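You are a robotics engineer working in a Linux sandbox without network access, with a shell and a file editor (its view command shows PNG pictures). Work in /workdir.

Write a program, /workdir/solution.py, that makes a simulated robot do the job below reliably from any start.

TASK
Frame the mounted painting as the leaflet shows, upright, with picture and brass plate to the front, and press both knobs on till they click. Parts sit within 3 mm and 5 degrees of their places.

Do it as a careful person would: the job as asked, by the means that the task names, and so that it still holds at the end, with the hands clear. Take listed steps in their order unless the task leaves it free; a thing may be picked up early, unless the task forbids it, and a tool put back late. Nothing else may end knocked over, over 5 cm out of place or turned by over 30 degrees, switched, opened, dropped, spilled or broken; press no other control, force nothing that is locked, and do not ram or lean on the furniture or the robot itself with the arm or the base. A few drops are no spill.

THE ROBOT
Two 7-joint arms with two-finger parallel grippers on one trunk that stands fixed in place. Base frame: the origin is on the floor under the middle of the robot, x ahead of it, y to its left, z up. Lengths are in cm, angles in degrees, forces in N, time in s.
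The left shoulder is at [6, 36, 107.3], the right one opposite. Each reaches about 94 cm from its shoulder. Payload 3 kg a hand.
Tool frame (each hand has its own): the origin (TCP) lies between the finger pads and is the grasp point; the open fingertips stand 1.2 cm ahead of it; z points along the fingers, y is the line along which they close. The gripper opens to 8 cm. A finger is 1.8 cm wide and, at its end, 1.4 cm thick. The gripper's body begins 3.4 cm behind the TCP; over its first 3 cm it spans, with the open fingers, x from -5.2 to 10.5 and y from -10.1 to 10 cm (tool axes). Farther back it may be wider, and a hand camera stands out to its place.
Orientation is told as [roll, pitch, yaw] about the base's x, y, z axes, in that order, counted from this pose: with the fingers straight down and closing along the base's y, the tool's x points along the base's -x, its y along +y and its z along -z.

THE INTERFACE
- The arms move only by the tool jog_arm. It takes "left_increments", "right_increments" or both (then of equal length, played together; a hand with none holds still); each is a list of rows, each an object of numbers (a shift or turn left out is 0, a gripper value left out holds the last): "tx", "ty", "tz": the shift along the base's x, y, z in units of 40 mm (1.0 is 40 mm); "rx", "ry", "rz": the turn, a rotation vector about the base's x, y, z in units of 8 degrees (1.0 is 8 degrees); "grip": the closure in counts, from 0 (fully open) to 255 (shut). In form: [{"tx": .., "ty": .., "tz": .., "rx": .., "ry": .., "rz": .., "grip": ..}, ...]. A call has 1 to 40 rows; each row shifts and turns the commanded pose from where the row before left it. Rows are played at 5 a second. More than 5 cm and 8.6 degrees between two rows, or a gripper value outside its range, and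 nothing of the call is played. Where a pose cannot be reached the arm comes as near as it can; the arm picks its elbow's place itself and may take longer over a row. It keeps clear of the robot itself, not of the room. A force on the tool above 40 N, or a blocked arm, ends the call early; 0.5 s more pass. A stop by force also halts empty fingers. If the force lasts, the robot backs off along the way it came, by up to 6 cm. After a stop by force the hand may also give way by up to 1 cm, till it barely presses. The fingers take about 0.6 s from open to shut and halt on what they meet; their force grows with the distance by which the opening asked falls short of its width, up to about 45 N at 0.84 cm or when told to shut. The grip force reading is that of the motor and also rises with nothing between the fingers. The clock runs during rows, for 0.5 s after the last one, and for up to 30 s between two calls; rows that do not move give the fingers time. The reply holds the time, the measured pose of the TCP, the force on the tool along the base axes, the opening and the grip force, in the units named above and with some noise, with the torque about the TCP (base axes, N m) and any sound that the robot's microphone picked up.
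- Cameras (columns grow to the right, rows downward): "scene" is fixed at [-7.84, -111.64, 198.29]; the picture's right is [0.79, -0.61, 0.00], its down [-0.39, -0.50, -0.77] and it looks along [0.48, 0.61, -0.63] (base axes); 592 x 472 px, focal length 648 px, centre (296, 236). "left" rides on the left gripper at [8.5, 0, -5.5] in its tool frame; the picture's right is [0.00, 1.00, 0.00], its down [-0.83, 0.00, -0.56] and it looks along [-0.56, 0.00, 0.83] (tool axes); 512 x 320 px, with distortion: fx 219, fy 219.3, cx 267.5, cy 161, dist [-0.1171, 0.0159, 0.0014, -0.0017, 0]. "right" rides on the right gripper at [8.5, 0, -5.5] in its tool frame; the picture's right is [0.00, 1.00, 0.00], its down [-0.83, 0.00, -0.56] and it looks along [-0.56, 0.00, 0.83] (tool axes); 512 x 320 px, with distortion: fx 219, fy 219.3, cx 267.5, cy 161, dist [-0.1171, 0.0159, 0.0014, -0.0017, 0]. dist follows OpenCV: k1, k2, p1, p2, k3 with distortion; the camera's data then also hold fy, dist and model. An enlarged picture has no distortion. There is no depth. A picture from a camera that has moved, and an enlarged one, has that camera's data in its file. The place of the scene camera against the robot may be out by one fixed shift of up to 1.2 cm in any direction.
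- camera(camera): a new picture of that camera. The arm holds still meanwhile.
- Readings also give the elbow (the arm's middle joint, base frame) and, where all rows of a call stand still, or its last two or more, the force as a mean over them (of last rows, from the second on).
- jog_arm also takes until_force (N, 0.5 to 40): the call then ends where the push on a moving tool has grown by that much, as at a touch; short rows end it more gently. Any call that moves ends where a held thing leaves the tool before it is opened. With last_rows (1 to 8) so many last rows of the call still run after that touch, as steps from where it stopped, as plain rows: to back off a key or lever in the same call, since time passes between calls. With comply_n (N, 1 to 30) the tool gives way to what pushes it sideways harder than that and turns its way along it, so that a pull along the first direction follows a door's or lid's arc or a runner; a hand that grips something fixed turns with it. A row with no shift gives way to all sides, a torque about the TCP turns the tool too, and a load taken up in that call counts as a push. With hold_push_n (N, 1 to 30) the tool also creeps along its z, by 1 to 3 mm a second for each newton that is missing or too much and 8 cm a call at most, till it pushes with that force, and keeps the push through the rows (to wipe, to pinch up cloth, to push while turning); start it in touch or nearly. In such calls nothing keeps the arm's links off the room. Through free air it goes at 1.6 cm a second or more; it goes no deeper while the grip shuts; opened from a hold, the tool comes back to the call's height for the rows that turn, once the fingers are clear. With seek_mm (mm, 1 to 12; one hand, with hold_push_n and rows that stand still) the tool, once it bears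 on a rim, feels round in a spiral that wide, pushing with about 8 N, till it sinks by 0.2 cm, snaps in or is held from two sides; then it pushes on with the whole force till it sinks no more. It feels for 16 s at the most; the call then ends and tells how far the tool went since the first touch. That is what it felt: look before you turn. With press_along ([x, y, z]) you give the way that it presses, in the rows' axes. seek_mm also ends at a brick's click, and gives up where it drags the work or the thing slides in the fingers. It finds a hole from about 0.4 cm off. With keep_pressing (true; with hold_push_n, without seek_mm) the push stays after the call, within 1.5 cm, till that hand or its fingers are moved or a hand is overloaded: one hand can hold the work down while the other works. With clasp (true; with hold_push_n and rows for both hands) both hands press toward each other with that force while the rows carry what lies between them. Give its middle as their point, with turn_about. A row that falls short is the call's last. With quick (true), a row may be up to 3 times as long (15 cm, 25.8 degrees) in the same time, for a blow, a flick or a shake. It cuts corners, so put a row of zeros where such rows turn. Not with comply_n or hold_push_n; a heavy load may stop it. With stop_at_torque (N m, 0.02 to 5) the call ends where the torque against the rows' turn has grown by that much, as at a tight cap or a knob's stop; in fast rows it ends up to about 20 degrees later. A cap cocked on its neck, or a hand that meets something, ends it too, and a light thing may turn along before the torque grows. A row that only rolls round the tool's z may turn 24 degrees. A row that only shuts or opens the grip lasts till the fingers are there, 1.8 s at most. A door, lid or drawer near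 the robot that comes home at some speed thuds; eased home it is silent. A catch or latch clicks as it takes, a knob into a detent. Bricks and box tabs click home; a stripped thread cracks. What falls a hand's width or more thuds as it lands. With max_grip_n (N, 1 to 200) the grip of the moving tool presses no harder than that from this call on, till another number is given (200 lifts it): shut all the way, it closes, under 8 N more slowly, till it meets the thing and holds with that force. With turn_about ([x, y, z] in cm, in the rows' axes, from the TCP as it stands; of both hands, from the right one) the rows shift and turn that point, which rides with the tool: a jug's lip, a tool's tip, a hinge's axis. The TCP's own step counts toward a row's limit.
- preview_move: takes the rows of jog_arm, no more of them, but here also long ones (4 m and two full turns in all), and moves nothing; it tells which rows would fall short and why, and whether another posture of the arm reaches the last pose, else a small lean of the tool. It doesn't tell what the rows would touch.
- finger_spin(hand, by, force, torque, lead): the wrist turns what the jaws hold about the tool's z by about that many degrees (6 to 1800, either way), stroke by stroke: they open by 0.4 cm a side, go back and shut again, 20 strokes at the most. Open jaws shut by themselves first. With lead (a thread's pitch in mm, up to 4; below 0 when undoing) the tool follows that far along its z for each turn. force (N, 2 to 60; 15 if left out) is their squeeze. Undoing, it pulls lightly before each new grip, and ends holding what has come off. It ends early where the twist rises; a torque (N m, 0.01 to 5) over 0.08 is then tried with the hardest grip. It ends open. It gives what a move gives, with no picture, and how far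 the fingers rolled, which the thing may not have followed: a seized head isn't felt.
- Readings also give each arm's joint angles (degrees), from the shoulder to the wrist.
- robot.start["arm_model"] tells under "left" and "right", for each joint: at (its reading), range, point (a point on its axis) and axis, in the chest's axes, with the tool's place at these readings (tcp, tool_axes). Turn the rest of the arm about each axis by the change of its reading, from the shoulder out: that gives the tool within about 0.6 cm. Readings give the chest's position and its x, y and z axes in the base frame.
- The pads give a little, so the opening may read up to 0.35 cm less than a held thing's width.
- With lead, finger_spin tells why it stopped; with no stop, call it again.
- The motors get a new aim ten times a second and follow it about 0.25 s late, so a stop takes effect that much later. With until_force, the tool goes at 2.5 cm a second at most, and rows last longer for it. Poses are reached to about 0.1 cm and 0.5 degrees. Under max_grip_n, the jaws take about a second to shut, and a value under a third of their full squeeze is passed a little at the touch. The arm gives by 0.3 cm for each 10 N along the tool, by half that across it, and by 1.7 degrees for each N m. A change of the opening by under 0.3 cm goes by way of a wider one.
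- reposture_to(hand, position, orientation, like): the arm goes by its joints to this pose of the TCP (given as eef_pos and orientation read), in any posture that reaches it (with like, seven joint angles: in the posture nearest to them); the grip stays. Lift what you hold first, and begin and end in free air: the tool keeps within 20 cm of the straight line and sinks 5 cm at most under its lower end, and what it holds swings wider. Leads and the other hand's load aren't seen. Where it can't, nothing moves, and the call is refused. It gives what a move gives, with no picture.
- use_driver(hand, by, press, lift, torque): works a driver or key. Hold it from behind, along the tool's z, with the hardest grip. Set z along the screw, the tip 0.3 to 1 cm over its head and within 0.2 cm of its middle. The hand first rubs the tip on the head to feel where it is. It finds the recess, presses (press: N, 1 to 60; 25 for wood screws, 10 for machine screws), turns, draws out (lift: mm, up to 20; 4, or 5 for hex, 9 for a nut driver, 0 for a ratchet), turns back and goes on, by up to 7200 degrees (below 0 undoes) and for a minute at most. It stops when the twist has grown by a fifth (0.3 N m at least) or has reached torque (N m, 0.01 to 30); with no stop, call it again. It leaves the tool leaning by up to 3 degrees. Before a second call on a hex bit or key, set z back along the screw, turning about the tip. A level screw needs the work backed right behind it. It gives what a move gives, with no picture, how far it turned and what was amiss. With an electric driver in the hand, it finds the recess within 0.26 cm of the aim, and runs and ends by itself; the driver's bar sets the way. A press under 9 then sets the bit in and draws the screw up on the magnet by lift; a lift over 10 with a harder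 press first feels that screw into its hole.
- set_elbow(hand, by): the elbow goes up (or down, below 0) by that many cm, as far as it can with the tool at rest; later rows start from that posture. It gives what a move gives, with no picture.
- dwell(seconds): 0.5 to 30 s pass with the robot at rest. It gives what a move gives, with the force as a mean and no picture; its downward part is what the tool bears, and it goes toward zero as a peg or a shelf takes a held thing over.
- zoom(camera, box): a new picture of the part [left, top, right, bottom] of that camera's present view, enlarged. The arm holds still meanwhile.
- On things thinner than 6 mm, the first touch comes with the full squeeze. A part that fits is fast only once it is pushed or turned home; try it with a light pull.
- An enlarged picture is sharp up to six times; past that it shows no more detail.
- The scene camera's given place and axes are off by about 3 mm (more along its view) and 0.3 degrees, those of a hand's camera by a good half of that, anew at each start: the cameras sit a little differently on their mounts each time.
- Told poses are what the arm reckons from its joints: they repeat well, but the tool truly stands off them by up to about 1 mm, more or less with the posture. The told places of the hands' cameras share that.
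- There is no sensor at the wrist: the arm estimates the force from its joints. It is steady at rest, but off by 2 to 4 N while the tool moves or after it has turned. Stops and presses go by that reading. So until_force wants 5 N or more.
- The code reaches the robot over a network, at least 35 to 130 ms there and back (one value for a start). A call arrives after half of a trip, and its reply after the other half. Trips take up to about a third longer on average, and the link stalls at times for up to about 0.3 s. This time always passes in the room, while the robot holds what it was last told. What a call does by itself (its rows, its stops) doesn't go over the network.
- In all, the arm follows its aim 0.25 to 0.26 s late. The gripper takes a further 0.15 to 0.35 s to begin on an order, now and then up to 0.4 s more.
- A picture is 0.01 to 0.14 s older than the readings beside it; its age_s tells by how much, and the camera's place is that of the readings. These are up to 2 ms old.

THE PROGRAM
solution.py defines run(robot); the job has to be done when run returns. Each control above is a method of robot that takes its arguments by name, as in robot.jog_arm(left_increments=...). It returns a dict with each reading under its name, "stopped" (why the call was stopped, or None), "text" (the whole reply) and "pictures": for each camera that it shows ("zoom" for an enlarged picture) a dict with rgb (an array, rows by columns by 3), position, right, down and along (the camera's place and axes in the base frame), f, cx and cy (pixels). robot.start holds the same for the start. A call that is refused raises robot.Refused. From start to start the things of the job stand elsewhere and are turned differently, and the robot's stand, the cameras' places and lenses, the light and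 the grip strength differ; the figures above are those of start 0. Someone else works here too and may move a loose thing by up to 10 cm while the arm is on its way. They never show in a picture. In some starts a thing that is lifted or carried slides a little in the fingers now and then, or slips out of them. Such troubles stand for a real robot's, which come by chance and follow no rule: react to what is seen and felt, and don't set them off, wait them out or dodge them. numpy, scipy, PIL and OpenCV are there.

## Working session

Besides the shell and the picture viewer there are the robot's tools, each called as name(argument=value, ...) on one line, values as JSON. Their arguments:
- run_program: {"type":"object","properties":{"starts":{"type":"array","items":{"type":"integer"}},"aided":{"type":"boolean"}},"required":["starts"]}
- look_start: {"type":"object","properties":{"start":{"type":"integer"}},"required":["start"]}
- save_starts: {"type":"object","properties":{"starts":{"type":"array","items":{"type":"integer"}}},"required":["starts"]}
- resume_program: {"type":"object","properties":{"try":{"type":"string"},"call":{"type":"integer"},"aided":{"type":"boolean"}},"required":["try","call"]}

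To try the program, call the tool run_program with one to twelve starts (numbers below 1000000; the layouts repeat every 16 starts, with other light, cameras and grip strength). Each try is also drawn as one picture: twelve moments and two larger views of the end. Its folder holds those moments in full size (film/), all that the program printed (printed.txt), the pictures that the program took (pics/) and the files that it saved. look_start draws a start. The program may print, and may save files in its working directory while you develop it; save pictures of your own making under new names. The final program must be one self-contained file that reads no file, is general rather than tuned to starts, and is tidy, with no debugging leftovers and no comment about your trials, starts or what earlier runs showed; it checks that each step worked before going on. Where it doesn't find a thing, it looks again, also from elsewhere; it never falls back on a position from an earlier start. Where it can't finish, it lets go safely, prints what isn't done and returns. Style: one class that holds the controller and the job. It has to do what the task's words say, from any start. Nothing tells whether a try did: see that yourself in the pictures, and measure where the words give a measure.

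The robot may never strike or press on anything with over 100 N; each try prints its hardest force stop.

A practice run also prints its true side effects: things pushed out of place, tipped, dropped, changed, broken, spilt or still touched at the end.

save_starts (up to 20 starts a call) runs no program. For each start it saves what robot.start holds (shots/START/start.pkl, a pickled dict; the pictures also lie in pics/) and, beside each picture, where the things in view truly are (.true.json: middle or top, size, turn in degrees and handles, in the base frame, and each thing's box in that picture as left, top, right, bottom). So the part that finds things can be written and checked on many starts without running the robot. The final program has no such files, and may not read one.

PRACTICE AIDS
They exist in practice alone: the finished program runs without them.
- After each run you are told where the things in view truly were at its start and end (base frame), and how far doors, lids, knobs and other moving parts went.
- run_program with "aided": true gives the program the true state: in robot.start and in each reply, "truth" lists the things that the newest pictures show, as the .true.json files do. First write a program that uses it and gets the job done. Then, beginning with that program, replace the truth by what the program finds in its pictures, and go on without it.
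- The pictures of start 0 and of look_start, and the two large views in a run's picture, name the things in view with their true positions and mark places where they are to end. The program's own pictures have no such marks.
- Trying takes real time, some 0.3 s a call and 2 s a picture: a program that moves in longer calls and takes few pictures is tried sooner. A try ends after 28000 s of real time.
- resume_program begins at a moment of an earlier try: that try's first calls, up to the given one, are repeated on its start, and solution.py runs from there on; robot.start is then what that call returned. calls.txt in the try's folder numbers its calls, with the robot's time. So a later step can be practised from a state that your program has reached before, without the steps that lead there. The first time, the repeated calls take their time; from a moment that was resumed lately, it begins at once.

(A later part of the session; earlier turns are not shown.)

```bash
cd /workdir/dev; sed -n 1,520p ctl.py
```

```text
# ---------------------------------------------------------------- grasps

def top_grasp(height, yaw, lean=0.0):
    """The tool from above in a part's axes; at yaw +-90 the fingers close along the part's x."""
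    return shift(0, 0, height) @ turn(X, lean) @ turn(Z, yaw) @ DOWN


def seating_grasps(kind):
    """Grasps with which a part can be put in its place, each with a penalty."""
    if kind == "knob":
        return [(top_grasp(1.55, yaw), 0.0) for yaw in range(0, 360, 30)]
    if kind == "rail":
        return [(top_grasp(1.5, yaw), 0.0) for yaw in (90, -90)]
    height, offsets = (POST_HEIGHT - 0.6, [0]) if kind == "post" else (SHEET_HEIGHT - 1.0, [0, 3, -3])
    return [(shift(0, y, 0) @ top_grasp(height, yaw, lean), abs(lean) / 8 + abs(y) / 4)
            for y in offsets for yaw in (90, -90) for lean in (0, 12, -12)]


def side_grasps(kind):
    """Grasps that leave the top of a post or sheet free for the other hand."""
    if kind == "post":
        return [(shift(0, 0, z) @ turn(Z, face) @ top_grasp(0, yaw, 90 + lean) @ shift(0, 0, -0.45),
                 abs(z - 8.5) / 4 + abs(lean) / 25)
                for z in (1.5, 3.5, 5.5, 7, 8.5, 10.5, 12.5) for face in (0, 90, 180, 270)
                for yaw in (90, -90) for lean in (0, 15, -15, 30, -30)]
    if kind in GROOVE_X:
        return [(shift(0, side * (SHEET_WIDTH / 2 - 1.4), 0) @ top_grasp(z, yaw, -side * lean), abs(z - 9) / 8)
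                for side in (1, -1) for z in (6, 9, 12, 15) for yaw in (90, -90) for lean in (30, 45, 60, 75, 90)]
    return []


def approaches(kind):
    """How the open fingers may come to a part: twist, tilt, spare opening, and the risk in that."""
    if kind in GROOVE_X:
        return [(0, tilt, 3.0 if tilt < 30 else 4.0, tilt / 12) for tilt in range(0, 43, 6)]
    twists, tilts = (0,) if kind == "knob" else (0, 12, -12), (0,) if kind == "rail" else (0, 10, -10)
    return [(twist, tilt, spare, abs(twist) / 8 + abs(tilt) / 4 + 0.8 * (spare < 2))
            for twist in twists for tilt in tilts for spare in (1.0, 2.0)]


def about(point, spin):
    return shift(point) @ spin @ shift(-np.asarray(point, float))


def sliding_way(start, end):
    """Poses that take a sheet with its block across the table: it turns, slides face first and turns again."""
    step, spin = difference(start, end)
    swing = 0.0
    if np.linalg.norm(step) > 0.8:
        swing = (np.degrees(np.arctan2(step[1], step[0])) - yaw_of(start) - spin[2] / 2 + 90) % 180 - 90 + spin[2] / 2
    turned = start @ turn(Z, swing)
    return [start @ turn(Z, swing / 2), turned, shift(step / 2) @ turned, shift(step) @ turned, end]


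def grasp_width(kind, grasp):
    return 2.2 if kind == "knob" else 2 * float(np.abs(grasp[:3, 1]) @ SHAPES[kind].boxes[0][1])


def leaving_room(kind, grasps, others):
    """Those of the grasps beside which a second hand can take the part with one of the others."""
    def hand(grasp):
        return moved(grasp, PALM + finger_boxes(grasp_width(kind, grasp) + 2.5))

    second = np.array([stacked(hand(other))[0] for other, _ in others])
    halves = stacked(hand(others[0][0]))[1]
    return [(grasp, penalty) for grasp, penalty in grasps if clearance(second, halves, hand(grasp)).max() > 2.0]


REST = {hand: placed(46, 40 * SIDE[hand], 120) @ DOWN for hand in HANDS}
JOINT_LEVER = np.radians([75, 75, 45, 55, 25, 35, 15])
ON_TABLE = np.array([0.5, 0.5, 0, 0, 0, 4])
IN_SLOT = np.array([0.5, 0.5, 0, 0, 1, 4])
BETWEEN_PADS = np.array([0.5, 0.08, 0.5, 0.6, 4, 0.6])
MOVABLE = ("post", "rail", "knob", *GROOVE_X)
ARM_SLACK = (0.06, 0.06, 0.0)


class Framer:
    """Controls the robot and does the job. A step that goes wrong raises RuntimeError."""

    def __init__(self, robot):
        self.robot, self.reading = robot, robot.start
        self.chain = {hand: arm_chain(robot.start, hand) for hand in HANDS}
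        self.lens = {hand: robot.start["pictures"][hand] for hand in HANDS}
        self.camera_error = {hand: np.eye(4) for hand in HANDS}
        self.focal_scale = dict.fromkeys(HANDS, 1.0)
        self.table_low, self.table_high = np.array([54.0, -95, 70]), np.array([125.0, 43, 75])
        self.table_tint = {}
        self.parts, self.unknown = [], []
        self.bound = {}
        self.random = np.random.default_rng(0)
        self.clicked = self.calibrated = False

    # ------------------------------------------------------------ state

    def send(self, control, **arguments):
        reply = getattr(self.robot, control)(**arguments)
        if "left_eef_pos" in reply:
            self.reading = reply
            self.clicked |= "click" in reply["text"].lower()
            for part in self.parts:
                if part.holder:
                    part.pose = self.tool(part.holder) @ part.in_hand
        return reply

    def tool(self, hand):
        return tool_pose(self.reading[f"{hand}_eef_pos"], self.reading[f"{hand}_orientation"])

    def angles(self, hand):
        return np.array(self.reading[f"{hand}_joint angles"])

    def opening(self, hand):
        return self.reading[f"{hand}_grip_width"]

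    def load(self, hand):
        return next((part for part in self.parts if part.holder == hand), None)

    def all_of(self, *kinds):
        return [part for part in self.parts if part.kind in kinds]

    def but(self, group):
        return [part for part in self.parts if not any(part is member for member in group)]

    @property
    def plinth(self):
        return self.all_of("plinth")[0]

    @property
    def frame(self):
        return [self.plinth] + [part for part in self.parts if part.seat is not None]

    def hand_boxes(self, hand, opening=None, loaded=True):
        """The boxes of a hand, and of what it holds, in the tool's axes."""
        boxes = PALM + finger_boxes(self.opening(hand) if opening is None else opening)
        part = self.load(hand)
        return boxes + moved(part.in_hand, SHAPES[part.kind].boxes) if part and loaded else boxes

    def whole_arm(self, hand, angles=None, opening=None):
        angles = self.angles(hand) if angles is None else angles
        poses, halves = arm_boxes(self.chain[hand], angles, self.hand_boxes(hand, opening, loaded=False))
        return list(zip(poses[0], halves))

    def obstacles(self, hand, ignore=(), other_arm=True):
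        parts = [part for part in self.but(ignore) if part.holder != hand]
        fixed = [box(self.table_low, self.table_high), PEDESTAL, SHOULDER[OTHER[hand]]] + self.unknown
        return fixed + boxes_of(parts) + (self.whole_arm(OTHER[hand]) if other_arm else [])

    def check_loads(self):
        for hand in HANDS:
            part = self.load(hand)
            if part and self.opening(hand) < 0.3 * grasp_width(part.kind, inverse(part.in_hand)):
                self.parts = self.but([part])
                raise RuntimeError(f"the {part.kind} slipped out of the {hand} hand")

    # ------------------------------------------------------------ planning

    def plans(self, hand, routes, carried, obstacles, penalty=None, margin=0.15, most=120):
        """Some of the routes (lists of tool poses) that the arm can follow freely, the cheapest first."""
        routes = np.array(routes)
        if not len(routes):
            return []
        penalty = np.zeros(len(routes)) if penalty is None else np.array(penalty, float)
        flange = routes[:, :, :3, 3] - FLANGE * routes[:, :, :3, 2] - self.chain[hand].points[0]
        along = (flange * routes[:, :, :3, 2]).sum(-1)
        across = np.sqrt(np.maximum((flange ** 2).sum(-1) - along ** 2, 0))
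        index = np.nonzero(np.hypot(along, across - WRIST_OFFSET).max(1) < ARM_LENGTH)[0]
        index = index[np.argsort(penalty[index], kind="stable")]
        free = []
        for first in range(0, len(index), most):
            batch = index[first:first + most]
            room = box_clearance(routes[batch].reshape(-1, 4, 4), carried, obstacles)
            free += list(batch[room.reshape(len(batch), -1).min(1) > margin])
            if len(free) >= most or free and first + most >= len(index):
                found, free = self.follow(hand, routes, free, carried, obstacles, penalty, margin), []
                if found:
                    return found
        return []

    def follow(self, hand, routes, index, carried, obstacles, penalty, margin):
        """Works out the arm's postures along the chosen routes, and keeps those in which it is free."""
        chain = self.chain[hand]
        seeds = [self.angles(hand)] + [np.r_[EASY_POSTURE[:6], roll] for roll in (-140, -45, 50)]
        angles, index, steps = np.tile(seeds, (len(index), 1)), np.repeat(index, len(seeds)), []
        for k in range(routes.shape[1]):
            angles, reached = solve_postures(chain, routes[index, k], angles, *((12, 0.0) if k else ()))
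            index, angles, steps = index[reached], angles[reached], [s[reached] for s in steps + [angles]]
            if not len(index):
                return []
        steps = np.stack(steps, 1)
        poses, halves = arm_boxes(chain, steps.reshape(-1, 7), carried)
        links = len(chain.links)
        room = np.minimum(clearance(poses[:, :links], halves[:links], obstacles) - 0.5,
                          clearance(poses[:, links:links + len(PALM)], halves[links:links + len(PALM)], obstacles))
        room = room.reshape(len(index), -1).min(1)
        travel = np.abs(steps[:, -1] - self.angles(hand)).max(1) / 300
        cost = penalty[index] + posture_cost(chain, steps).max(1) + 1.2 * np.maximum(1.5 - room, 0) + travel
        found = {}
        for i in np.argsort(cost):
            if room[i] > margin:
                found.setdefault(index[i], SimpleNamespace(hand=hand, index=index[i], route=routes[index[i]],
                                                           angles=steps[i], cost=cost[i]))
        return list(found.values())

    def joint_path(self, hand, goal):
        """Postures from the present one to the goal, joined by free straight lines."""
        chain, start = self.chain[hand], self.angles(hand)
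        carried, obstacles, part = self.hand_boxes(hand), self.obstacles(hand), self.load(hand)

        def room(angles):
            poses, halves = arm_boxes(chain, angles, carried)
            least = clearance(poses, halves, obstacles, 3.0)
            if part:
                least = np.minimum(least, poses[:, -len(SHAPES[part.kind].boxes), 0, 3] - self.table_low[0])
            return least

        ends = np.minimum(room(np.array([start, goal])), 2.0) - 0.15

        def advance(a, b):
            """How far the arm gets on the straight line from posture a to b, and whether it arrives."""
            line = np.linspace(a, b, int(np.abs(b - a) @ JOINT_LEVER / 2.5) + 2)
            need = np.minimum(ends[0] + 0.04 * np.abs(line - start) @ JOINT_LEVER,
                              ends[1] + 0.04 * np.abs(line - goal) @ JOINT_LEVER)
            blocked = np.nonzero(room(line) < np.minimum(need, 1.8))[0]
            return (line[max(blocked[0] - 2, 0)], False) if len(blocked) else (b, True)

        def grow(tree, target):
            branch = min(tree, key=lambda branch: np.linalg.norm((branch[-1] - target) * JOINT_LEVER))
            reached, arrived = advance(branch[-1], target)
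            tree.append(branch + [reached])
            return arrived

        if advance(start, goal)[1]:
            return [goal]
        tools = forward(chain, [start, goal])[:, 6] @ chain.tool
        lifts = np.array([shift(x, y * SIDE[hand], z) for x, y in ((0, 0), (-6, 0), (0, 15)) for z in (8, 16, 24, 0)])
        raised = solve_postures(chain, (lifts @ tools[:, None]).reshape(-1, 4, 4),
                                np.repeat([start, goal], len(lifts), 0), 15, 0.0)[0].reshape(2, -1, 7)
        trees = [[start]], [[goal]]
        for k in range(500):
            this, pick = k % 2, k // 2
            if pick < len(lifts):
                target = raised[this, pick]
            else:
                share, (a, b) = self.random.uniform(), self.random.integers(len(lifts), size=2)
                target = raised[0, a] * share + raised[1, b] * (1 - share)
                target += self.random.normal(0, [7, 7, 7, 7, 14, 14, 20]) * (1 + k / 150)
            grow(trees[this], np.clip(target, chain.limits[:, 0] + 9, chain.limits[:, 1] - 9))
            if grow(trees[1 - this], trees[this][-1][-1]):
                corners, path = trees[0][-1] + trees[1][-1][-2::-1], [start]
                while len(corners) > 1:
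                    corners = corners[next((i for i in range(len(corners) - 1, 1, -1) if advance(corners[0], corners[i])[1]), 1):]
                    path.append(corners[0])
                return path[1:]
        raise RuntimeError(f"the {hand} arm finds no free way")

    # ------------------------------------------------------------ moving

    def travel(self, hand, goal):
        """Brings an arm through free air into a posture."""
        chain, start = self.chain[hand], self.angles(hand)
        if np.abs(goal - start).max() < 1:
            return
        for corner in self.joint_path(hand, goal):
            pieces = int((np.abs(corner - start) / [40, 30, 40, 40, 60, 50, 90]).max()) + 1
            for angles in np.linspace(start, corner, pieces + 1)[1:]:
                way = forward(chain, np.linspace(self.angles(hand), angles, 5)[1:])[:, 6] @ chain.tool
                turns = Rotation.from_matrix((way[-1] @ inverse(DOWN))[:3, :3]).as_euler("xyz", degrees=True)
                try:
                    reply = self.send("reposture_to", hand=hand, position=way[-1][:3, 3].tolist(),
                                      orientation=turns.tolist(), like=angles.tolist())
                except self.robot.Refused:
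                    reply = self.glide(hand, *way)
                self.check_loads()
                if reply["stopped"] or distance(self.tool(hand), way[-1])[0] > 1.0:
                    raise RuntimeError(f"the {hand} arm was stopped on its way")
            start = corner

    def glide(self, hand, *poses, step=2.0, hold=0, **options):
        """Moves the tool along straight lines through the poses."""
        rows, here = [], self.tool(hand)
        for pose in poses:
            offset, spin = difference(here, pose)
            count = int(max(np.linalg.norm(offset) / step, np.linalg.norm(spin) / min(3 * step, 7))) + 1
            values = np.r_[offset / 4, spin / 8] / count
            rows += [dict(zip(("tx", "ty", "tz", "rx", "ry", "rz"), values.tolist()))] * count
            here = pose
        rows += [{"tx": 0.0}] * hold
        for first in range(0, len(rows), 40):
            reply = self.send("jog_arm", **{f"{hand}_increments": rows[first:first + 40]}, **options)
            if reply["stopped"]:
                break
        self.check_loads()
        return reply

    def nudge(self, hand, offset, **options):
        return self.glide(hand, shift(np.array(offset, float)) @ self.tool(hand), **options)

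    def set_opening(self, hand, width):
        if width == 0 or abs(width - self.opening(hand)) > 0.3:
            self.send("jog_arm", **{f"{hand}_increments": [{"grip": int(round(255 * (1 - min(width, 8) / 8)))}]})

    def settle(self, hand, goal, tip, tolerance=0.035):
        """Moves the tool to the goal, and works off the joints' play at a point in the tool's axes."""
        self.glide(hand, goal, step=1.0, hold=1)
        if distance(self.tool(hand), goal)[1] > 0.45:
            self.glide(hand, goal, hold=1)
        for _ in range(6):
            miss = (apply(goal, tip) - apply(self.tool(hand), tip)) * [1, 1, 0]
            if np.abs(miss).max() < tolerance:
                break
            self.nudge(hand, 0.7 * miss, hold=1)

    def rest(self, hand):
        if self.load(hand) is None and distance(self.tool(hand), REST[hand])[0] > 2:
            self.travel(hand, solve_postures(self.chain[hand], REST[hand][None], [np.r_[EASY_POSTURE[:6], 0]])[0][0])

    # ------------------------------------------------------------ looking

    def look_at(self, hand, points, toward, reach, spread=20.0, subject=(), stay=False):
        """Brings a hand's camera where it sees the points from about the given direction."""
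        centre, toward = points.mean(0), unit(np.array(toward, float))
        across = unit(np.cross(toward, X if abs(toward[0]) < 0.7 else Z))
        blocking = boxes_of([p for p in self.but(subject) if p.kind != "pane"]) + self.whole_arm(OTHER[hand])
        poses, penalty = [], []
        for off, around in [(0, 0)] + list(itertools.product((spread / 2, spread), range(0, 360, 60))):
            way = apply(turn(toward, around) @ turn(across, off), toward)
            for scale in (1.0, 1.25):
                eye = shift(centre + way * reach * scale)
                sideways = unit(np.cross(way, np.cross(across, way)))
                eye[:3, :3] = np.c_[sideways, np.cross(-way, sideways), -way]
                unseen = hidden(eye[:3, 3], points, blocking).mean()
                for roll in range(0, 360, 30):
                    camera = eye @ turn(Z, roll) @ turn(X, -11)
                    local = apply(inverse(camera), points)
                    spot = local[:, :2] / np.maximum(local[:, 2:], 0.1)
                    outside = ((np.abs(spot[:, 0]) > 1.1) | (spot[:, 1] < -0.72) | (spot[:, 1] > 0.25)).mean()
                    poses.append(camera @ inverse(CAMERA))
                    penalty.append(off / spread + 3 * (scale - 1) + 6 * unseen + 4 * outside)
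        found = self.plans(hand, np.array(poses)[:, None], self.hand_boxes(hand, 8), self.obstacles(hand),
                           penalty, margin=2.0, most=150)
        if not found:
            raise RuntimeError(f"the {hand} camera finds no place to look from")
        self.travel(hand, found[0].angles[0])
        self.set_opening(hand, 8)

    def photo(self, hand, points=None, border=1.0):
        """An enlarged picture of the points, or of all that the hand's camera sees."""
        lens = self.lens[hand]
        size = np.array(lens["rgb"].shape[1::-1], float)
        low, high = np.zeros(2), size
        if points is not None:
            local = apply(inverse(self.tool(hand) @ CAMERA), points)
            local[:, 2] = np.maximum(local[:, 2], 0.6 * np.linalg.norm(local[:, :2], axis=1))
            matrix = np.array([[lens["f"], 0, lens["cx"]], [0, lens["f"], lens["cy"]], [0, 0, 1]])
            pixels = cv2.projectPoints(local, np.zeros(3), np.zeros(3), matrix, np.array(lens["dist"], float))[0][:, 0]
            pad = border * lens["f"] / local[:, 2:]
            low, high = np.clip((pixels - pad).min(0), 0, size), np.clip((pixels + pad).max(0), 0, size)
            half = np.maximum((high - low) / 2, size / 12)
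            middle = np.clip((low + high) / 2, half, size - half)
            low, high = middle - half, middle + half
        reply = self.send("zoom", camera=hand, box=np.r_[low, high].round().astype(int).tolist())
        robot = moved(self.tool(hand), finger_boxes(self.opening(hand)) + PALM[:2]) + self.whole_arm(OTHER[hand])
        return make_view(hand, reply["pictures"]["zoom"], robot, self.camera_error[hand], self.focal_scale[hand])

    def measure(self, views, bodies, camera_slack=(0, 0, 0), **options):
        return fit(views, bodies, self.but([part for body in bodies for part in body[0]]), camera_slack, **options)

    def group_of(self, part):
        """The parts that stand or lie together with this one."""
        return self.frame if part.kind == "plinth" else [part] + ([part.block] if part.block else [])

    def body(self, part):
        """A part on the table as a body for fitting."""
        if part.block:
            return self.group_of(part), part.pose, IN_SLOT
        return self.group_of(part), shift(middle_of(part)), ON_TABLE

    def misfit(self, group, views):
        """The area by which the outline of a group on the table differs from what the pictures show."""
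        middle, half = boxes_of([group[0].block or group[0]])[0]
        reach = np.linalg.norm(half) + 2
        spots = lattice(shift(*middle[:2, 3], self.table_high[2]), (reach, reach, 0), 0.4).reshape(-1, 3)
        outside = (np.abs(apply(inverse(middle), spots + 0.6 * Z)) - half).max(1)
        on_table = ((spots[:, :2] > self.table_low[:2] + 2.2) & (spots[:, :2] < self.table_high[:2] - 2.2)).all(1)
        inner, around = spots[outside < -0.35] + 0.6 * Z, spots[(outside < 1.6) & on_table]
        if not len(inner) or not len(around):
            return 0.0
        wrong = []
        for view in views:
            bare = self.mask(view)
            missing, inside = look_up(view, bare, inner)
            if inside.mean() > 0.3:
                inside &= ~hidden(view.pose[:3, 3], inner, boxes_of(self.all_of("pane")), 0.15)
                clear, shown = look_up(view, bare, around)
                shown &= ~hidden(view.pose[:3, 3], around, boxes_of(self.but(group) + group) + view.robot, 0.45)
                wrong.append(0.16 * (missing[inside].sum() + (1 - clear[shown]).sum()))
        return float(np.median(wrong)) if wrong else 99.0

    def match(self, part, views, reach=1.5, swing=9):
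        """Fits a part on the table to the pictures; returns how well it fits, from 0 to 1."""
        group, spot = self.group_of(part), shift(middle_of(part))
        search(views, group, self.but(group), plane_motions(spot, reach, 0.25, swing, 1.5), 0.15)
        share, count = self.measure(views, [self.body(part)])[0][0]
        return share * min(1, count / 20) / (1 + (self.misfit(group, views) / 1.5) ** 2)

    def refind(self, part, views, reach=1.5):
        """Updates where a part on the table is; raises if the pictures don't show it near there."""
        before = part.pose
        if self.match(part, views, reach, 0 if part.kind == "knob" else 9) < 0.4:
            move_group(self.group_of(part), before @ inverse(part.pose))
            raise RuntimeError(f"the {part.kind} is not where it was")

    def calibrate(self):
        """Finds how the hands' cameras really sit, from pictures of the plinth from several sides."""
        views, points = [], corners_of(boxes_of([self.plinth]))
        for hand in HANDS:
            self.rest(OTHER[hand])
            for toward, reach in (((-0.7, 0, 1), 22), ((0.1, 0.8 * SIDE[hand], 1), 26), ((0.25, 0, 1), 34)):
                self.look_at(hand, points, toward, reach, 12, [self.plinth])
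                views.append(self.photo(hand, points))
        slack = np.array([0.5, 0.5, 0.2, 0.03, 0.03, 2])
        matches, changes = self.measure(views, [([self.plinth], self.plinth.pose, slack)], (0.3, 0.25, 0.003),
                                        reaches=(16, 12, 9, 6, 4, 3, 2.5, 2.5))
        if matches[0][0] < 0.6:
            raise RuntimeError("the pictures of the plinth don't agree")
        for hand, change in changes.items():
            self.camera_error[hand] = self.camera_error[hand] @ small_motion(change)
            self.focal_scale[hand] *= 1 + change[6]
        self.calibrated = True

    def inspect_load(self, part, views, wide=True):
        """Measures how a held part sits between the fingers, and where the frame stands if it shows."""
        tool = self.tool(part.holder)
        if wide:
            pads = tool @ turn(X, 90)
            search(views, [part], self.but([part]), plane_motions(pads, 1.8, 0.3, 21, 1.0), 0.2)
        match = self.measure(views, [([part], tool, BETWEEN_PADS)])[0][0]
        part.in_hand = inverse(tool) @ part.pose
        return match

    def ribbing(self, post, hand):
        """How strongly the side of a post that faces a hand's camera is striped like its grooves."""
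        side = np.sign(apply(inverse(post.pose), (self.tool(hand) @ CAMERA)[:3, 3])[1])
        face = apply(post.pose, GROOVED_FACE * [1, side, 1])
        view = self.photo(hand, face.reshape(-1, 3))
        pixels = project(view, face)
        covered = hidden(view.pose[:3, 3], face.reshape(-1, 3), view.robot, 0.3).reshape(face.shape[:2])
        shown = (in_picture(view, pixels) & ~covered).all(0)
        if shown.sum() < 5:
            raise RuntimeError("the post's side can't be seen")
        across = GROOVED_FACE[:, 0, 0]
        profile = np.log(sample(view.rgb.sum(-1).astype(np.float32) + 20, pixels)[:, shown]).mean(1)
        profile = (profile - np.polyval(np.polyfit(across, profile, 2), across)) * np.hanning(len(across))
        return side, 4 * abs((profile * np.exp(2j * np.pi * across / 0.66)).mean())

    def find_grooves(self, post, hand):
        side, strength = self.ribbing(post, hand)
        if (strength > 0.08) != (side > 0):
            post.pose, post.in_hand = post.pose @ turn(Z, 180), post.in_hand @ turn(Z, 180)

    # ------------------------------------------------------------ taking and giving

    def close_on(self, hand, part, grasp):
        """Shuts the fingers on a part and tells whether they hold something of its width."""
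        self.set_opening(hand, 0)
        width = grasp_width(part.kind, grasp)
        return max(0.3 * width, width - 0.45) < self.opening(hand) < width + 0.25

    def take_hold(self, hand, part, grasp):
        """Notes that the hand holds the part, which the flat pads have squared and centred."""
        actual = inverse(part.pose) @ self.tool(hand)
        axis = np.round(grasp[:3, 1]) if part.kind != "knob" else actual[:3, 1]
        actual[:3, :3] = Rotation.align_vectors([axis], [actual[:3, 1]])[0].as_matrix() @ actual[:3, :3]
        actual[:3, 3] -= axis * (axis @ (actual[:3, 3] - grasp[:3, 3]))
        part.holder, part.in_hand = hand, inverse(actual)
        part.pose = self.tool(hand) @ part.in_hand

    def pick_route(self, hand, part, grasp, twist, tilt):
        """The tool's poses up to where the fingers shut, and those that follow.

        Fingers that come twisted or tilted against a part square it as they shut. A sheet beyond
        the reach of an upright hand is hooked by its top edge and leaned over, block and all.
        """
        square = part.pose @ grasp
        if not part.block:
            spin = turn(Z, twist) @ turn(np.cross(square[:3, 1], Z), tilt)
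            tool = shift(0, 0, 0.02 * abs(tilt)) @ about(square[:3, 3], spin) @ square
            return [tool @ shift(0, 0, -6.5), tool @ shift(0, 0, -3.2), tool], [shift(0, 0, 5) @ tool]
        near = np.sign(part.pose[:3, 0] @ (self.chain[hand].points[0] - part.pose[:3, 3]))
        coming = []
        for share in (0, 0.5, 1):
            pose = part.pose @ about((3 * near, 0, -SLOT_FLOOR), turn(Y, near * share * 0.55 * tilt))
            skew = (1 - share) * tilt
            coming.append(pose @ about(SHEET_HEIGHT * Z, turn(Y, near * skew))
                          @ shift(0.022 * near * skew, 0, -0.01 * skew) @ grasp)
        way = sliding_way(pose, self.bound[part.kind]) if part.kind in self.bound else [pose]
        going = [pose @ grasp for pose in way + [way[-1] @ shift(0, 0, 4.5)]]
        return [coming[0] @ shift(0, 0, -back) for back in (5.5, 3.2)] + coming, going

    def pick_plan(self, part, choices, extra=(), ignore=()):
        """The best way to take a part, or None. choices: for each hand, its grasps with their penalties."""
        found = []
        for hand, grasps in choices.items():
            obstacles = self.obstacles(hand, list(ignore) + ([part] if part.block else []), other_arm=False) + list(extra)
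            alike = {}
            for grasp, penalty in grasps:
                if abs((part.pose @ grasp)[2, 1]) < 0.2 and (part.pose @ grasp)[2, 2] < 0.05:
                    for twist, tilt, spare, risk in approaches(part.kind)[:1 if part.kind in self.bound else None]:
                        opening = round(grasp_width(part.kind, grasp), 1) + spare
                        alike.setdefault(opening, []).append(((grasp, twist, tilt), penalty + risk))
            for opening, options in alike.items():
                routes = [sum(self.pick_route(hand, part, *option[0]), [])[::-1] for option in options]
                for plan in self.plans(hand, routes, self.hand_boxes(hand, opening), obstacles,
                                       [option[1] for option in options])[:1]:
                    plan.approach, plan.opening = options[plan.index][0], opening
                    found.append(plan)
        return min(found, key=lambda plan: plan.cost, default=None)
```

```bash
cd /workdir/dev; sed -n 520,830p ctl.py
```

```text
    def make_way(self, part, choices):
        """A plan for taking a part; what would be in the arm's way is first moved aside."""
        plan = self.pick_plan(part, choices)
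        movable = [other for other in self.loose() if other is not part and other.kind in MOVABLE]
        free = self.pick_plan(part, choices, ignore=[member for other in movable for member in self.group_of(other)])
        if free and (plan is None or plan.cost > free.cost + 2.5):
            swept = [b for angles in free.angles for b in self.whole_arm(free.hand, angles, free.opening)]
            for other in movable:
                if box_clearance([np.eye(4)], boxes_of(self.group_of(other)), swept)[0] < 1.0:
                    (self.slide_aside if other.block else self.park)(other, swept + self.frame_room())
            plan = self.pick_plan(part, choices)
        return plan

    def grip(self, part, plan):
        """Shuts the fingers on a part on the table or in its block; returns the pose that lifts it."""
        if plan is None:
            raise RuntimeError(f"no hand can get at the {part.kind}")
        hand, grasp, block = plan.hand, plan.approach[0], part.block
        self.rest(OTHER[hand])
        self.set_opening(hand, plan.opening)
        self.travel(hand, plan.angles[-1])
        self.refind(part, [self.photo(hand, corners_of(boxes_of(self.group_of(part))), 2.5)])
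        coming, going = self.pick_route(hand, part, *plan.approach)
        self.glide(hand, *coming[:2])
        if self.glide(hand, *coming[2:], step=0.5, until_force=9)["stopped"] or not self.close_on(hand, part, grasp):
            self.set_opening(hand, plan.opening)
            self.glide(hand, *coming[2::-1], step=0.8)
            raise RuntimeError(f"the fingers missed the {part.kind}")
        before, part.pose = part.pose, coming[-1] @ inverse(grasp)
        self.take_hold(hand, part, grasp)
        if part.kind in self.bound:
            self.glide(hand, *going[:-1], step=0.8)
            block.pose = self.bound.pop(part.kind) @ inverse(before) @ block.pose
        return going[-1]

    def pick(self, part, plan):
        lifted = self.grip(part, plan)
        part.block = None
        self.glide(plan.hand, lifted, step=0.6)

    def let_go(self, hand, spare=1.6, back=5.0):
        part = self.load(hand)
        if part:
            part.holder = None
        self.set_opening(hand, self.opening(hand) + spare)
        self.glide(hand, self.tool(hand) @ shift(0, 0, -back))

    def hand_over(self, part, grasps):
        """Passes a held part to the other hand, which takes it with one of the grasps."""
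        giver, taker = part.holder, OTHER[part.holder]
        is_post = part.kind == "post"
        middle = SHAPES[part.kind].boxes[0][0][:3, 3]
        for _ in range(3):
            self.meet(part, grasps, middle, is_post)
            before = part.in_hand
            facing = self.tool(giver)[:3, 1]
            facing = facing * np.sign(facing @ (self.chain[taker].points[0] - middle_of(part)))
            if is_post and abs(part.in_hand[1, 1]) < 0.7:
                facing = self.tool(giver)[:3, 2]
            points = corners_of(boxes_of([part]))
            self.look_at(taker, points, facing + 0.6 * Z + 0.3 * SIDE[taker] * Y, 28, 35, [part])
            share, count = self.inspect_load(part, [self.photo(taker, points, 3.0)])
            if share > 0.4 and count > 20:
                break
            part.in_hand = before
        else:
            raise RuntimeError(f"the {part.kind} can't be made out in the {giver} hand")
        if is_post:
            self.find_grooves(part, taker)
        opening = grasp_width(part.kind, grasps[0][0]) + 2.5
        found = self.taking_plans(part, [part.pose], grasps, opening, self.whole_arm(giver))
        if not found:
            self.rest(taker)
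            self.meet(part, grasps, middle, is_post)
            found = self.taking_plans(part, [part.pose], grasps, opening, self.whole_arm(giver))
        if not found:
            raise RuntimeError(f"the {taker} hand can't get at the {part.kind}")
        grasp = grasps[found[0].index][0]
        self.set_opening(taker, opening)
        self.travel(taker, found[0].angles[-1])
        self.inspect_load(part, [self.photo(taker, corners_of(boxes_of([part])), 1.5)], wide=False)
        goal = part.pose @ grasp
        self.glide(taker, goal @ shift(0, 0, -3.0))
        blocked = self.glide(taker, goal, step=0.5, until_force=9)["stopped"]
        if blocked or not self.close_on(taker, part, grasp):
            self.set_opening(taker, opening)
            self.glide(taker, goal @ shift(0, 0, -6))
            raise RuntimeError(f"the {taker} hand missed the {part.kind}")
        self.take_hold(taker, part, grasp)
        self.let_go(giver, 2.5)

    def taking_plans(self, part, poses, grasps, opening, extra=(), penalty=0.0):
        taker = OTHER[part.holder]
        routes = [[pose @ grasp @ shift(0, 0, -back) for back in (0, 3, 6.5)] for pose in poses for grasp, _ in grasps]
        penalty = (np.reshape(penalty, (-1, 1)) + [grasp[1] for grasp in grasps]).ravel()
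        obstacles = self.obstacles(taker, [part], other_arm=False) + list(extra)
        return self.plans(taker, routes, self.hand_boxes(taker, opening), obstacles, penalty, most=200)

    def meet(self, part, grasps, middle, is_post):
        """Holds a part out over the table so that the other hand can take it."""
        giver, taker = part.holder, OTHER[part.holder]
        opening = grasp_width(part.kind, grasps[0][0]) + 2.5
        for count in (400, 1200):
            poses, penalty = [], []
            for _ in range(count):
                x, y, z = self.random.uniform((62, -16, 88), (76, 16, 114))
                lean, pitch, yaw = self.random.uniform((-10, -25, -40), (85, 25, 40))
                spin = 90 * self.random.integers(4) if is_post else 0
                poses.append(placed(x, y, z, yaw) @ turn(X, -lean * SIDE[taker]) @ turn(Y, pitch)
                             @ turn(Z, spin) @ shift(-middle))
                penalty.append((z - 88) / 30 + max(0, 68 - x) / 8)
            tools = np.array(poses) @ inverse(part.in_hand)
            obstacles = self.obstacles(giver, other_arm=False)
            giving = self.plans(giver, np.stack([tools @ shift(0, 0, -5), tools], 1), self.hand_boxes(giver),
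                                obstacles, penalty, margin=2.0, most=count // 2)[:60]
            taking = self.taking_plans(part, [poses[plan.index] for plan in giving], grasps, opening,
                                       penalty=[plan.cost for plan in giving]) if giving else []
            for take in taking:
                give = giving[take.index // len(grasps)]
                arms = self.whole_arm(giver, give.angles[0], 5) + self.whole_arm(giver, give.angles[1])
                if clearance(*arm_boxes(self.chain[taker], take.angles, self.hand_boxes(taker, opening)), arms).min() > 1.2:
                    self.rest(taker)
                    self.travel(giver, give.angles[-1])
                    return
        raise RuntimeError(f"the hands find no way to pass the {part.kind}")

    # ------------------------------------------------------------ making room

    def free_grasps(self, part):
        grasps = side_grasps(part.kind) if part.kind == "post" else seating_grasps(part.kind)
        return dict.fromkeys(HANDS, grasps)

    def frame_room(self, place=None):
        """The space that the finished frame takes, with room for the hands that work on it."""
        return moved(self.plinth.pose if place is None else place, [box((-5, -11, -2), (5, 11, 23))])

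    def slide_aside(self, sheet, keep_clear):
        """Slides a sheet with its block out of the given boxes; it is slid back when it is taken."""
        home, group = self.bound.get(sheet.kind, sheet.pose), self.group_of(sheet)
        boxes, others = moved(inverse(sheet.pose), boxes_of(group)), boxes_of(self.but(group))
        moves = sorted(itertools.product(range(-90, 91, 10), range(-24, 25, 2)), key=lambda m: abs(m[0]) / 6 + abs(m[1]))
        for swing, length in moves:
            end = sheet.pose @ turn(Z, swing) @ shift(length)
            foot = corners_of(moved(end, boxes[1:]))[:, :2]
            if ((foot > self.table_low[:2] + 1) & (foot < self.table_high[:2] - 1)).all() \
                    and box_clearance([end], boxes, keep_clear)[0] > 2.0 \
                    and box_clearance(sliding_way(sheet.pose, end), boxes, others).min() > 0.8:
                self.bound[sheet.kind] = end
                try:
                    plan = self.pick_plan(sheet, self.free_grasps(sheet))
                    if plan:
                        self.grip(sheet, plan)
                        self.let_go(plan.hand, 2.5)
                        return
                finally:
                    self.bound[sheet.kind] = home
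        raise RuntimeError(f"there is no room for the {sheet.kind}")

    def park(self, part, keep_clear):
        """Lays a part down on a free patch of the table, outside the given boxes."""
        if part.holder is None:
            home = part.pose
            self.pick(part, self.pick_plan(part, self.free_grasps(part)))
        else:
            home = self.lying_pose(part)
        hand, centre = part.holder, (home @ SHAPES[part.kind].boxes[0][0])[:3, 3] * [1, 1, 0]
        spots = list(itertools.product(np.arange(58, 84, 2.0), np.arange(-64, 38, 2.0), (0, 20, -20, 45, -45, 90, -90)))
        poses = np.array([placed(x, y, 0, yaw) for x, y, yaw in spots]) @ shift(-centre) @ home
        corners = corners_of(SHAPES[part.kind].boxes) @ poses[:, :3, :3].transpose(0, 2, 1) + poses[:, None, :3, 3]
        inside = ((corners[..., :2] > self.table_low[:2] + 2.5) & (corners[..., :2] < self.table_high[:2] - 2.5)).all((1, 2))
        room = box_clearance(poses, SHAPES[part.kind].boxes, boxes_of(self.but([part])) + keep_clear)
        good = np.nonzero(inside & (room > 1.5))[0]
        spots = np.array(spots)[good]
        penalty = np.linalg.norm(spots[:, :2] - centre[:2], axis=1) / 25 + np.abs(spots[:, 2]) / 120
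        penalty += np.maximum(4 - room[good], 0) / 2
        tools = poses[good] @ inverse(part.in_hand)
        found = self.plans(hand, np.stack([tools, shift(0, 0, 5) @ tools], 1),
                           self.hand_boxes(hand, self.opening(hand) + 1.6, loaded=False),
                           self.obstacles(hand) + keep_clear, penalty)
        if not found:
            raise RuntimeError(f"there is no room for the {part.kind}")
        self.travel(hand, found[0].angles[-1])
        self.glide(hand, shift(0, 0, 1.5) @ found[0].route[0])
        self.nudge(hand, -1.7 * Z, step=0.3, until_force=6)
        self.let_go(hand, back=6.5)
        part.pose = poses[good[found[0].index]]
        self.refind(part, [self.photo(hand, corners_of(boxes_of([part])), 2.5)])

    def workplace(self):
        """Where the plinth is to stand: in reach of both hands and clear of the sheets."""
        height = self.plinth.pose[2, 3]
        places = [placed(x, y, height) for x in (62, 63, 64, 65) for y in range(-16, 2)]
        stands = boxes_of(self.all_of("block", "leaflet", *GROOVE_X))
        room = [box_clearance([between(self.plinth.pose, place, s) for s in np.linspace(0.3, 1, 8)],
                              SHAPES["plinth"].boxes, stands).min() for place in places]
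        cost = [abs(p[0, 3] - 64) * 0.3 + abs(p[1, 3] + 6) * 0.3 + 2 * max(0, 2 - r) for p, r in zip(places, room)]
        return places[int(np.argmin(cost))]

    def place_plinth(self):
        """Clears the way, and slides the plinth under two fingertips to where both hands reach it."""
        plinth, place = self.plinth, self.workplace()
        way = [b for s in np.linspace(0, 1, 9) for b in moved(between(plinth.pose, place, s), SHAPES["plinth"].boxes)]
        frame = self.frame_room(place)
        for part in self.all_of("rail", "knob", "post"):
            later = way[-1:] if part.kind == "post" else frame
            if (part.holder or box_clearance([part.pose], SHAPES[part.kind].boxes, way)[0] < 0.8
                    or self.pick_plan(part, self.free_grasps(part), later) is None):
                self.park(part, way + frame)
        if distance(plinth.pose, place)[0] < 1.5 and distance(plinth.pose, place)[1] < 4:
            return
        presses = [shift(x, 0, 1.2 + 0.016 * lean) @ turn(Y, -lean) @ turn(Z, yaw) @ DOWN
                   for x in (0, -1.5) for lean in (0, 12, 24) for yaw in (0, 180)]
        routes = [[shift(0, 0, 6) @ place @ press] + [between(plinth.pose, place, s) @ press for s in (1, 0.66, 0.33, 0)]
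                  + [shift(0, 0, 7) @ plinth.pose @ press] for press in presses]
        found = [plan for hand in HANDS for plan in self.plans(
            hand, routes, self.hand_boxes(hand, 8), self.obstacles(hand, [plinth], other_arm=False),
            [abs(press[0, 3]) / 3 + abs(press[0, 2]) for press in presses])]
        if not found:
            raise RuntimeError("no hand can get at the plinth")
        plan = min(found, key=lambda plan: plan.cost)
        hand, press = plan.hand, presses[plan.index]
        self.rest(OTHER[hand])
        self.set_opening(hand, 8)
        self.travel(hand, plan.angles[-1])
        self.refind(plinth, [self.photo(hand)])
        self.glide(hand, shift(0, 0, 1) @ plinth.pose @ press)
        self.nudge(hand, -1.5 * Z, step=0.25, until_force=6)
        self.nudge(hand, (0, 0, 0), hold=4, hold_push_n=12)
        touch = inverse(plinth.pose) @ self.tool(hand)
        self.glide(hand, *[between(plinth.pose, place, s) @ touch for s in (0.33, 0.66, 1)], step=0.7, hold_push_n=12)
        plinth.pose = self.tool(hand) @ inverse(touch)
        plinth.pose = placed(*plinth.pose[:2, 3], place[2, 3], yaw_of(plinth.pose))
        self.nudge(hand, 7 * Z)
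        self.refind(plinth, [self.photo(hand)], 2.5)

    # ------------------------------------------------------------ putting together

    def seats(self, part):
        """The places still open for a part, as poses in the plinth's axes."""
        if part.kind in GROOVE_X:
            return [shift(GROOVE_X[part.kind], 0, 0)]
        if part.kind == "rail":
            return [placed(0, 0, POST_HEIGHT, yaw) for yaw in (0, 180)]
        taken = [other.seat[1, 3] for other in self.all_of(part.kind) if other.seat is not None]
        sides = [y for y in (SOCKET_Y, -SOCKET_Y) if y not in taken]
        if part.kind == "post":
            return [placed(0, y, 0, 180 * (y > 0)) for y in sides]
        return [placed(0, y, POST_HEIGHT + RAIL_HEIGHT, yaw) for y in sides for yaw in range(0, 360, 30)]

    @staticmethod
    def stroke(part, grasp):
        """Heights over its seat at which a part begins to go in, and at which the hand lets it go."""
        if part.kind not in GROOVE_X:
            return {"post": TENON, "rail": DOWEL, "knob": DOWEL - RAIL_HEIGHT}[part.kind], 0.0
        fingertips = corners_of(moved(grasp, finger_boxes(1.5)))[:, 2].min()
        return POST_HEIGHT, max(0.0, SHEET_HEIGHT + 0.35 - fingertips)

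    def seating_plans(self, part, hand, grasps):
        """How a hand that holds the part with one of the grasps could put it in its place."""
        options, routes = [], []
        for (grasp, penalty), seat in itertools.product(grasps, self.seats(part)):
            entry, release = self.stroke(part, grasp)
            tool = seat @ grasp
            if abs(tool[0, 1]) > 0.96 and tool[2, 2] < -0.85 and release < 4.0:
                options.append((grasp, seat, penalty))
                heights = (release, (release + entry) / 2, entry + 3)
                routes.append([self.plinth.pose @ shift(0, 0, height) @ tool for height in heights])
        carried = self.hand_boxes(hand, grasp_width(part.kind, grasps[0][0]) + 1.2, loaded=False)
        found = self.plans(hand, routes, carried, self.obstacles(hand, [part], other_arm=False),
                           [option[2] for option in options], margin=0.05)
        for plan in found:
            plan.grasp, plan.seat, _ = options[plan.index]
        return found

    def fetch(self, part):
        """Gets a part into a hand that can seat it, and returns that hand's plan."""
        proper = {hand: [(plan.grasp, plan.cost) for plan in self.seating_plans(part, hand, seating_grasps(part.kind))]
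                  for hand in HANDS}
        if part.holder is None:
            passing = leaving_room("post", side_grasps("post"), seating_grasps("post")) if part.kind == "post" else []
            self.pick(part, self.make_way(part, {hand: proper[hand] + [(grasp, penalty + 5 * (not proper[OTHER[hand]]))
                                                                       for grasp, penalty in passing] for hand in HANDS}))
        for _ in range(3):
            found = self.seating_plans(part, part.holder, [(inverse(part.in_hand), 0.0)])
            if found:
                return found[0]
            self.hand_over(part, proper[OTHER[part.holder]] or side_grasps(part.kind))
        raise RuntimeError(f"no hand can bring the {part.kind} to its place")

    def sight(self, part, seat, entry, wide):
        """Measures a part that hangs over its place together with the frame, with both cameras."""
        hand, frame = part.holder, self.frame
        width = {"post": 3.5, "knob": 2.5}.get(part.kind, 8.5)
        above = {"post": 16 if wide else 7, "rail": 2, "knob": 3}.get(part.kind, 16 if wide else 6)
        place = self.plinth.pose @ shift(seat[:3, 3] + Z * (entry if part.kind != "post" else 0))
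        points = apply(place, corners_of([box((-1.6, -width, -4), (1.6, width, above + 2))]))
        views = [self.photo(OTHER[hand], points)]
        if wide:
            self.inspect_load(part, views)
        views.append(self.photo(hand, apply(place, corners_of([box((-3, -width, -2), (3, width, 4))]))))
        tool = self.tool(hand)
        standing = np.array([0.2, 0.2, 0.05, 0.1, 0.1, 1])
        matches = self.measure(views, [([part], tool, BETWEEN_PADS), (frame, self.plinth.pose, standing)], ARM_SLACK)[0]
        part.in_hand = inverse(tool) @ part.pose
        if matches[1][0] < 0.4:
            raise RuntimeError("the frame is not where it was")
        if matches[0][0] < 0.3:
            raise RuntimeError(f"the {part.kind} can't be made out in the {hand} hand")

    def install(self, part):
```

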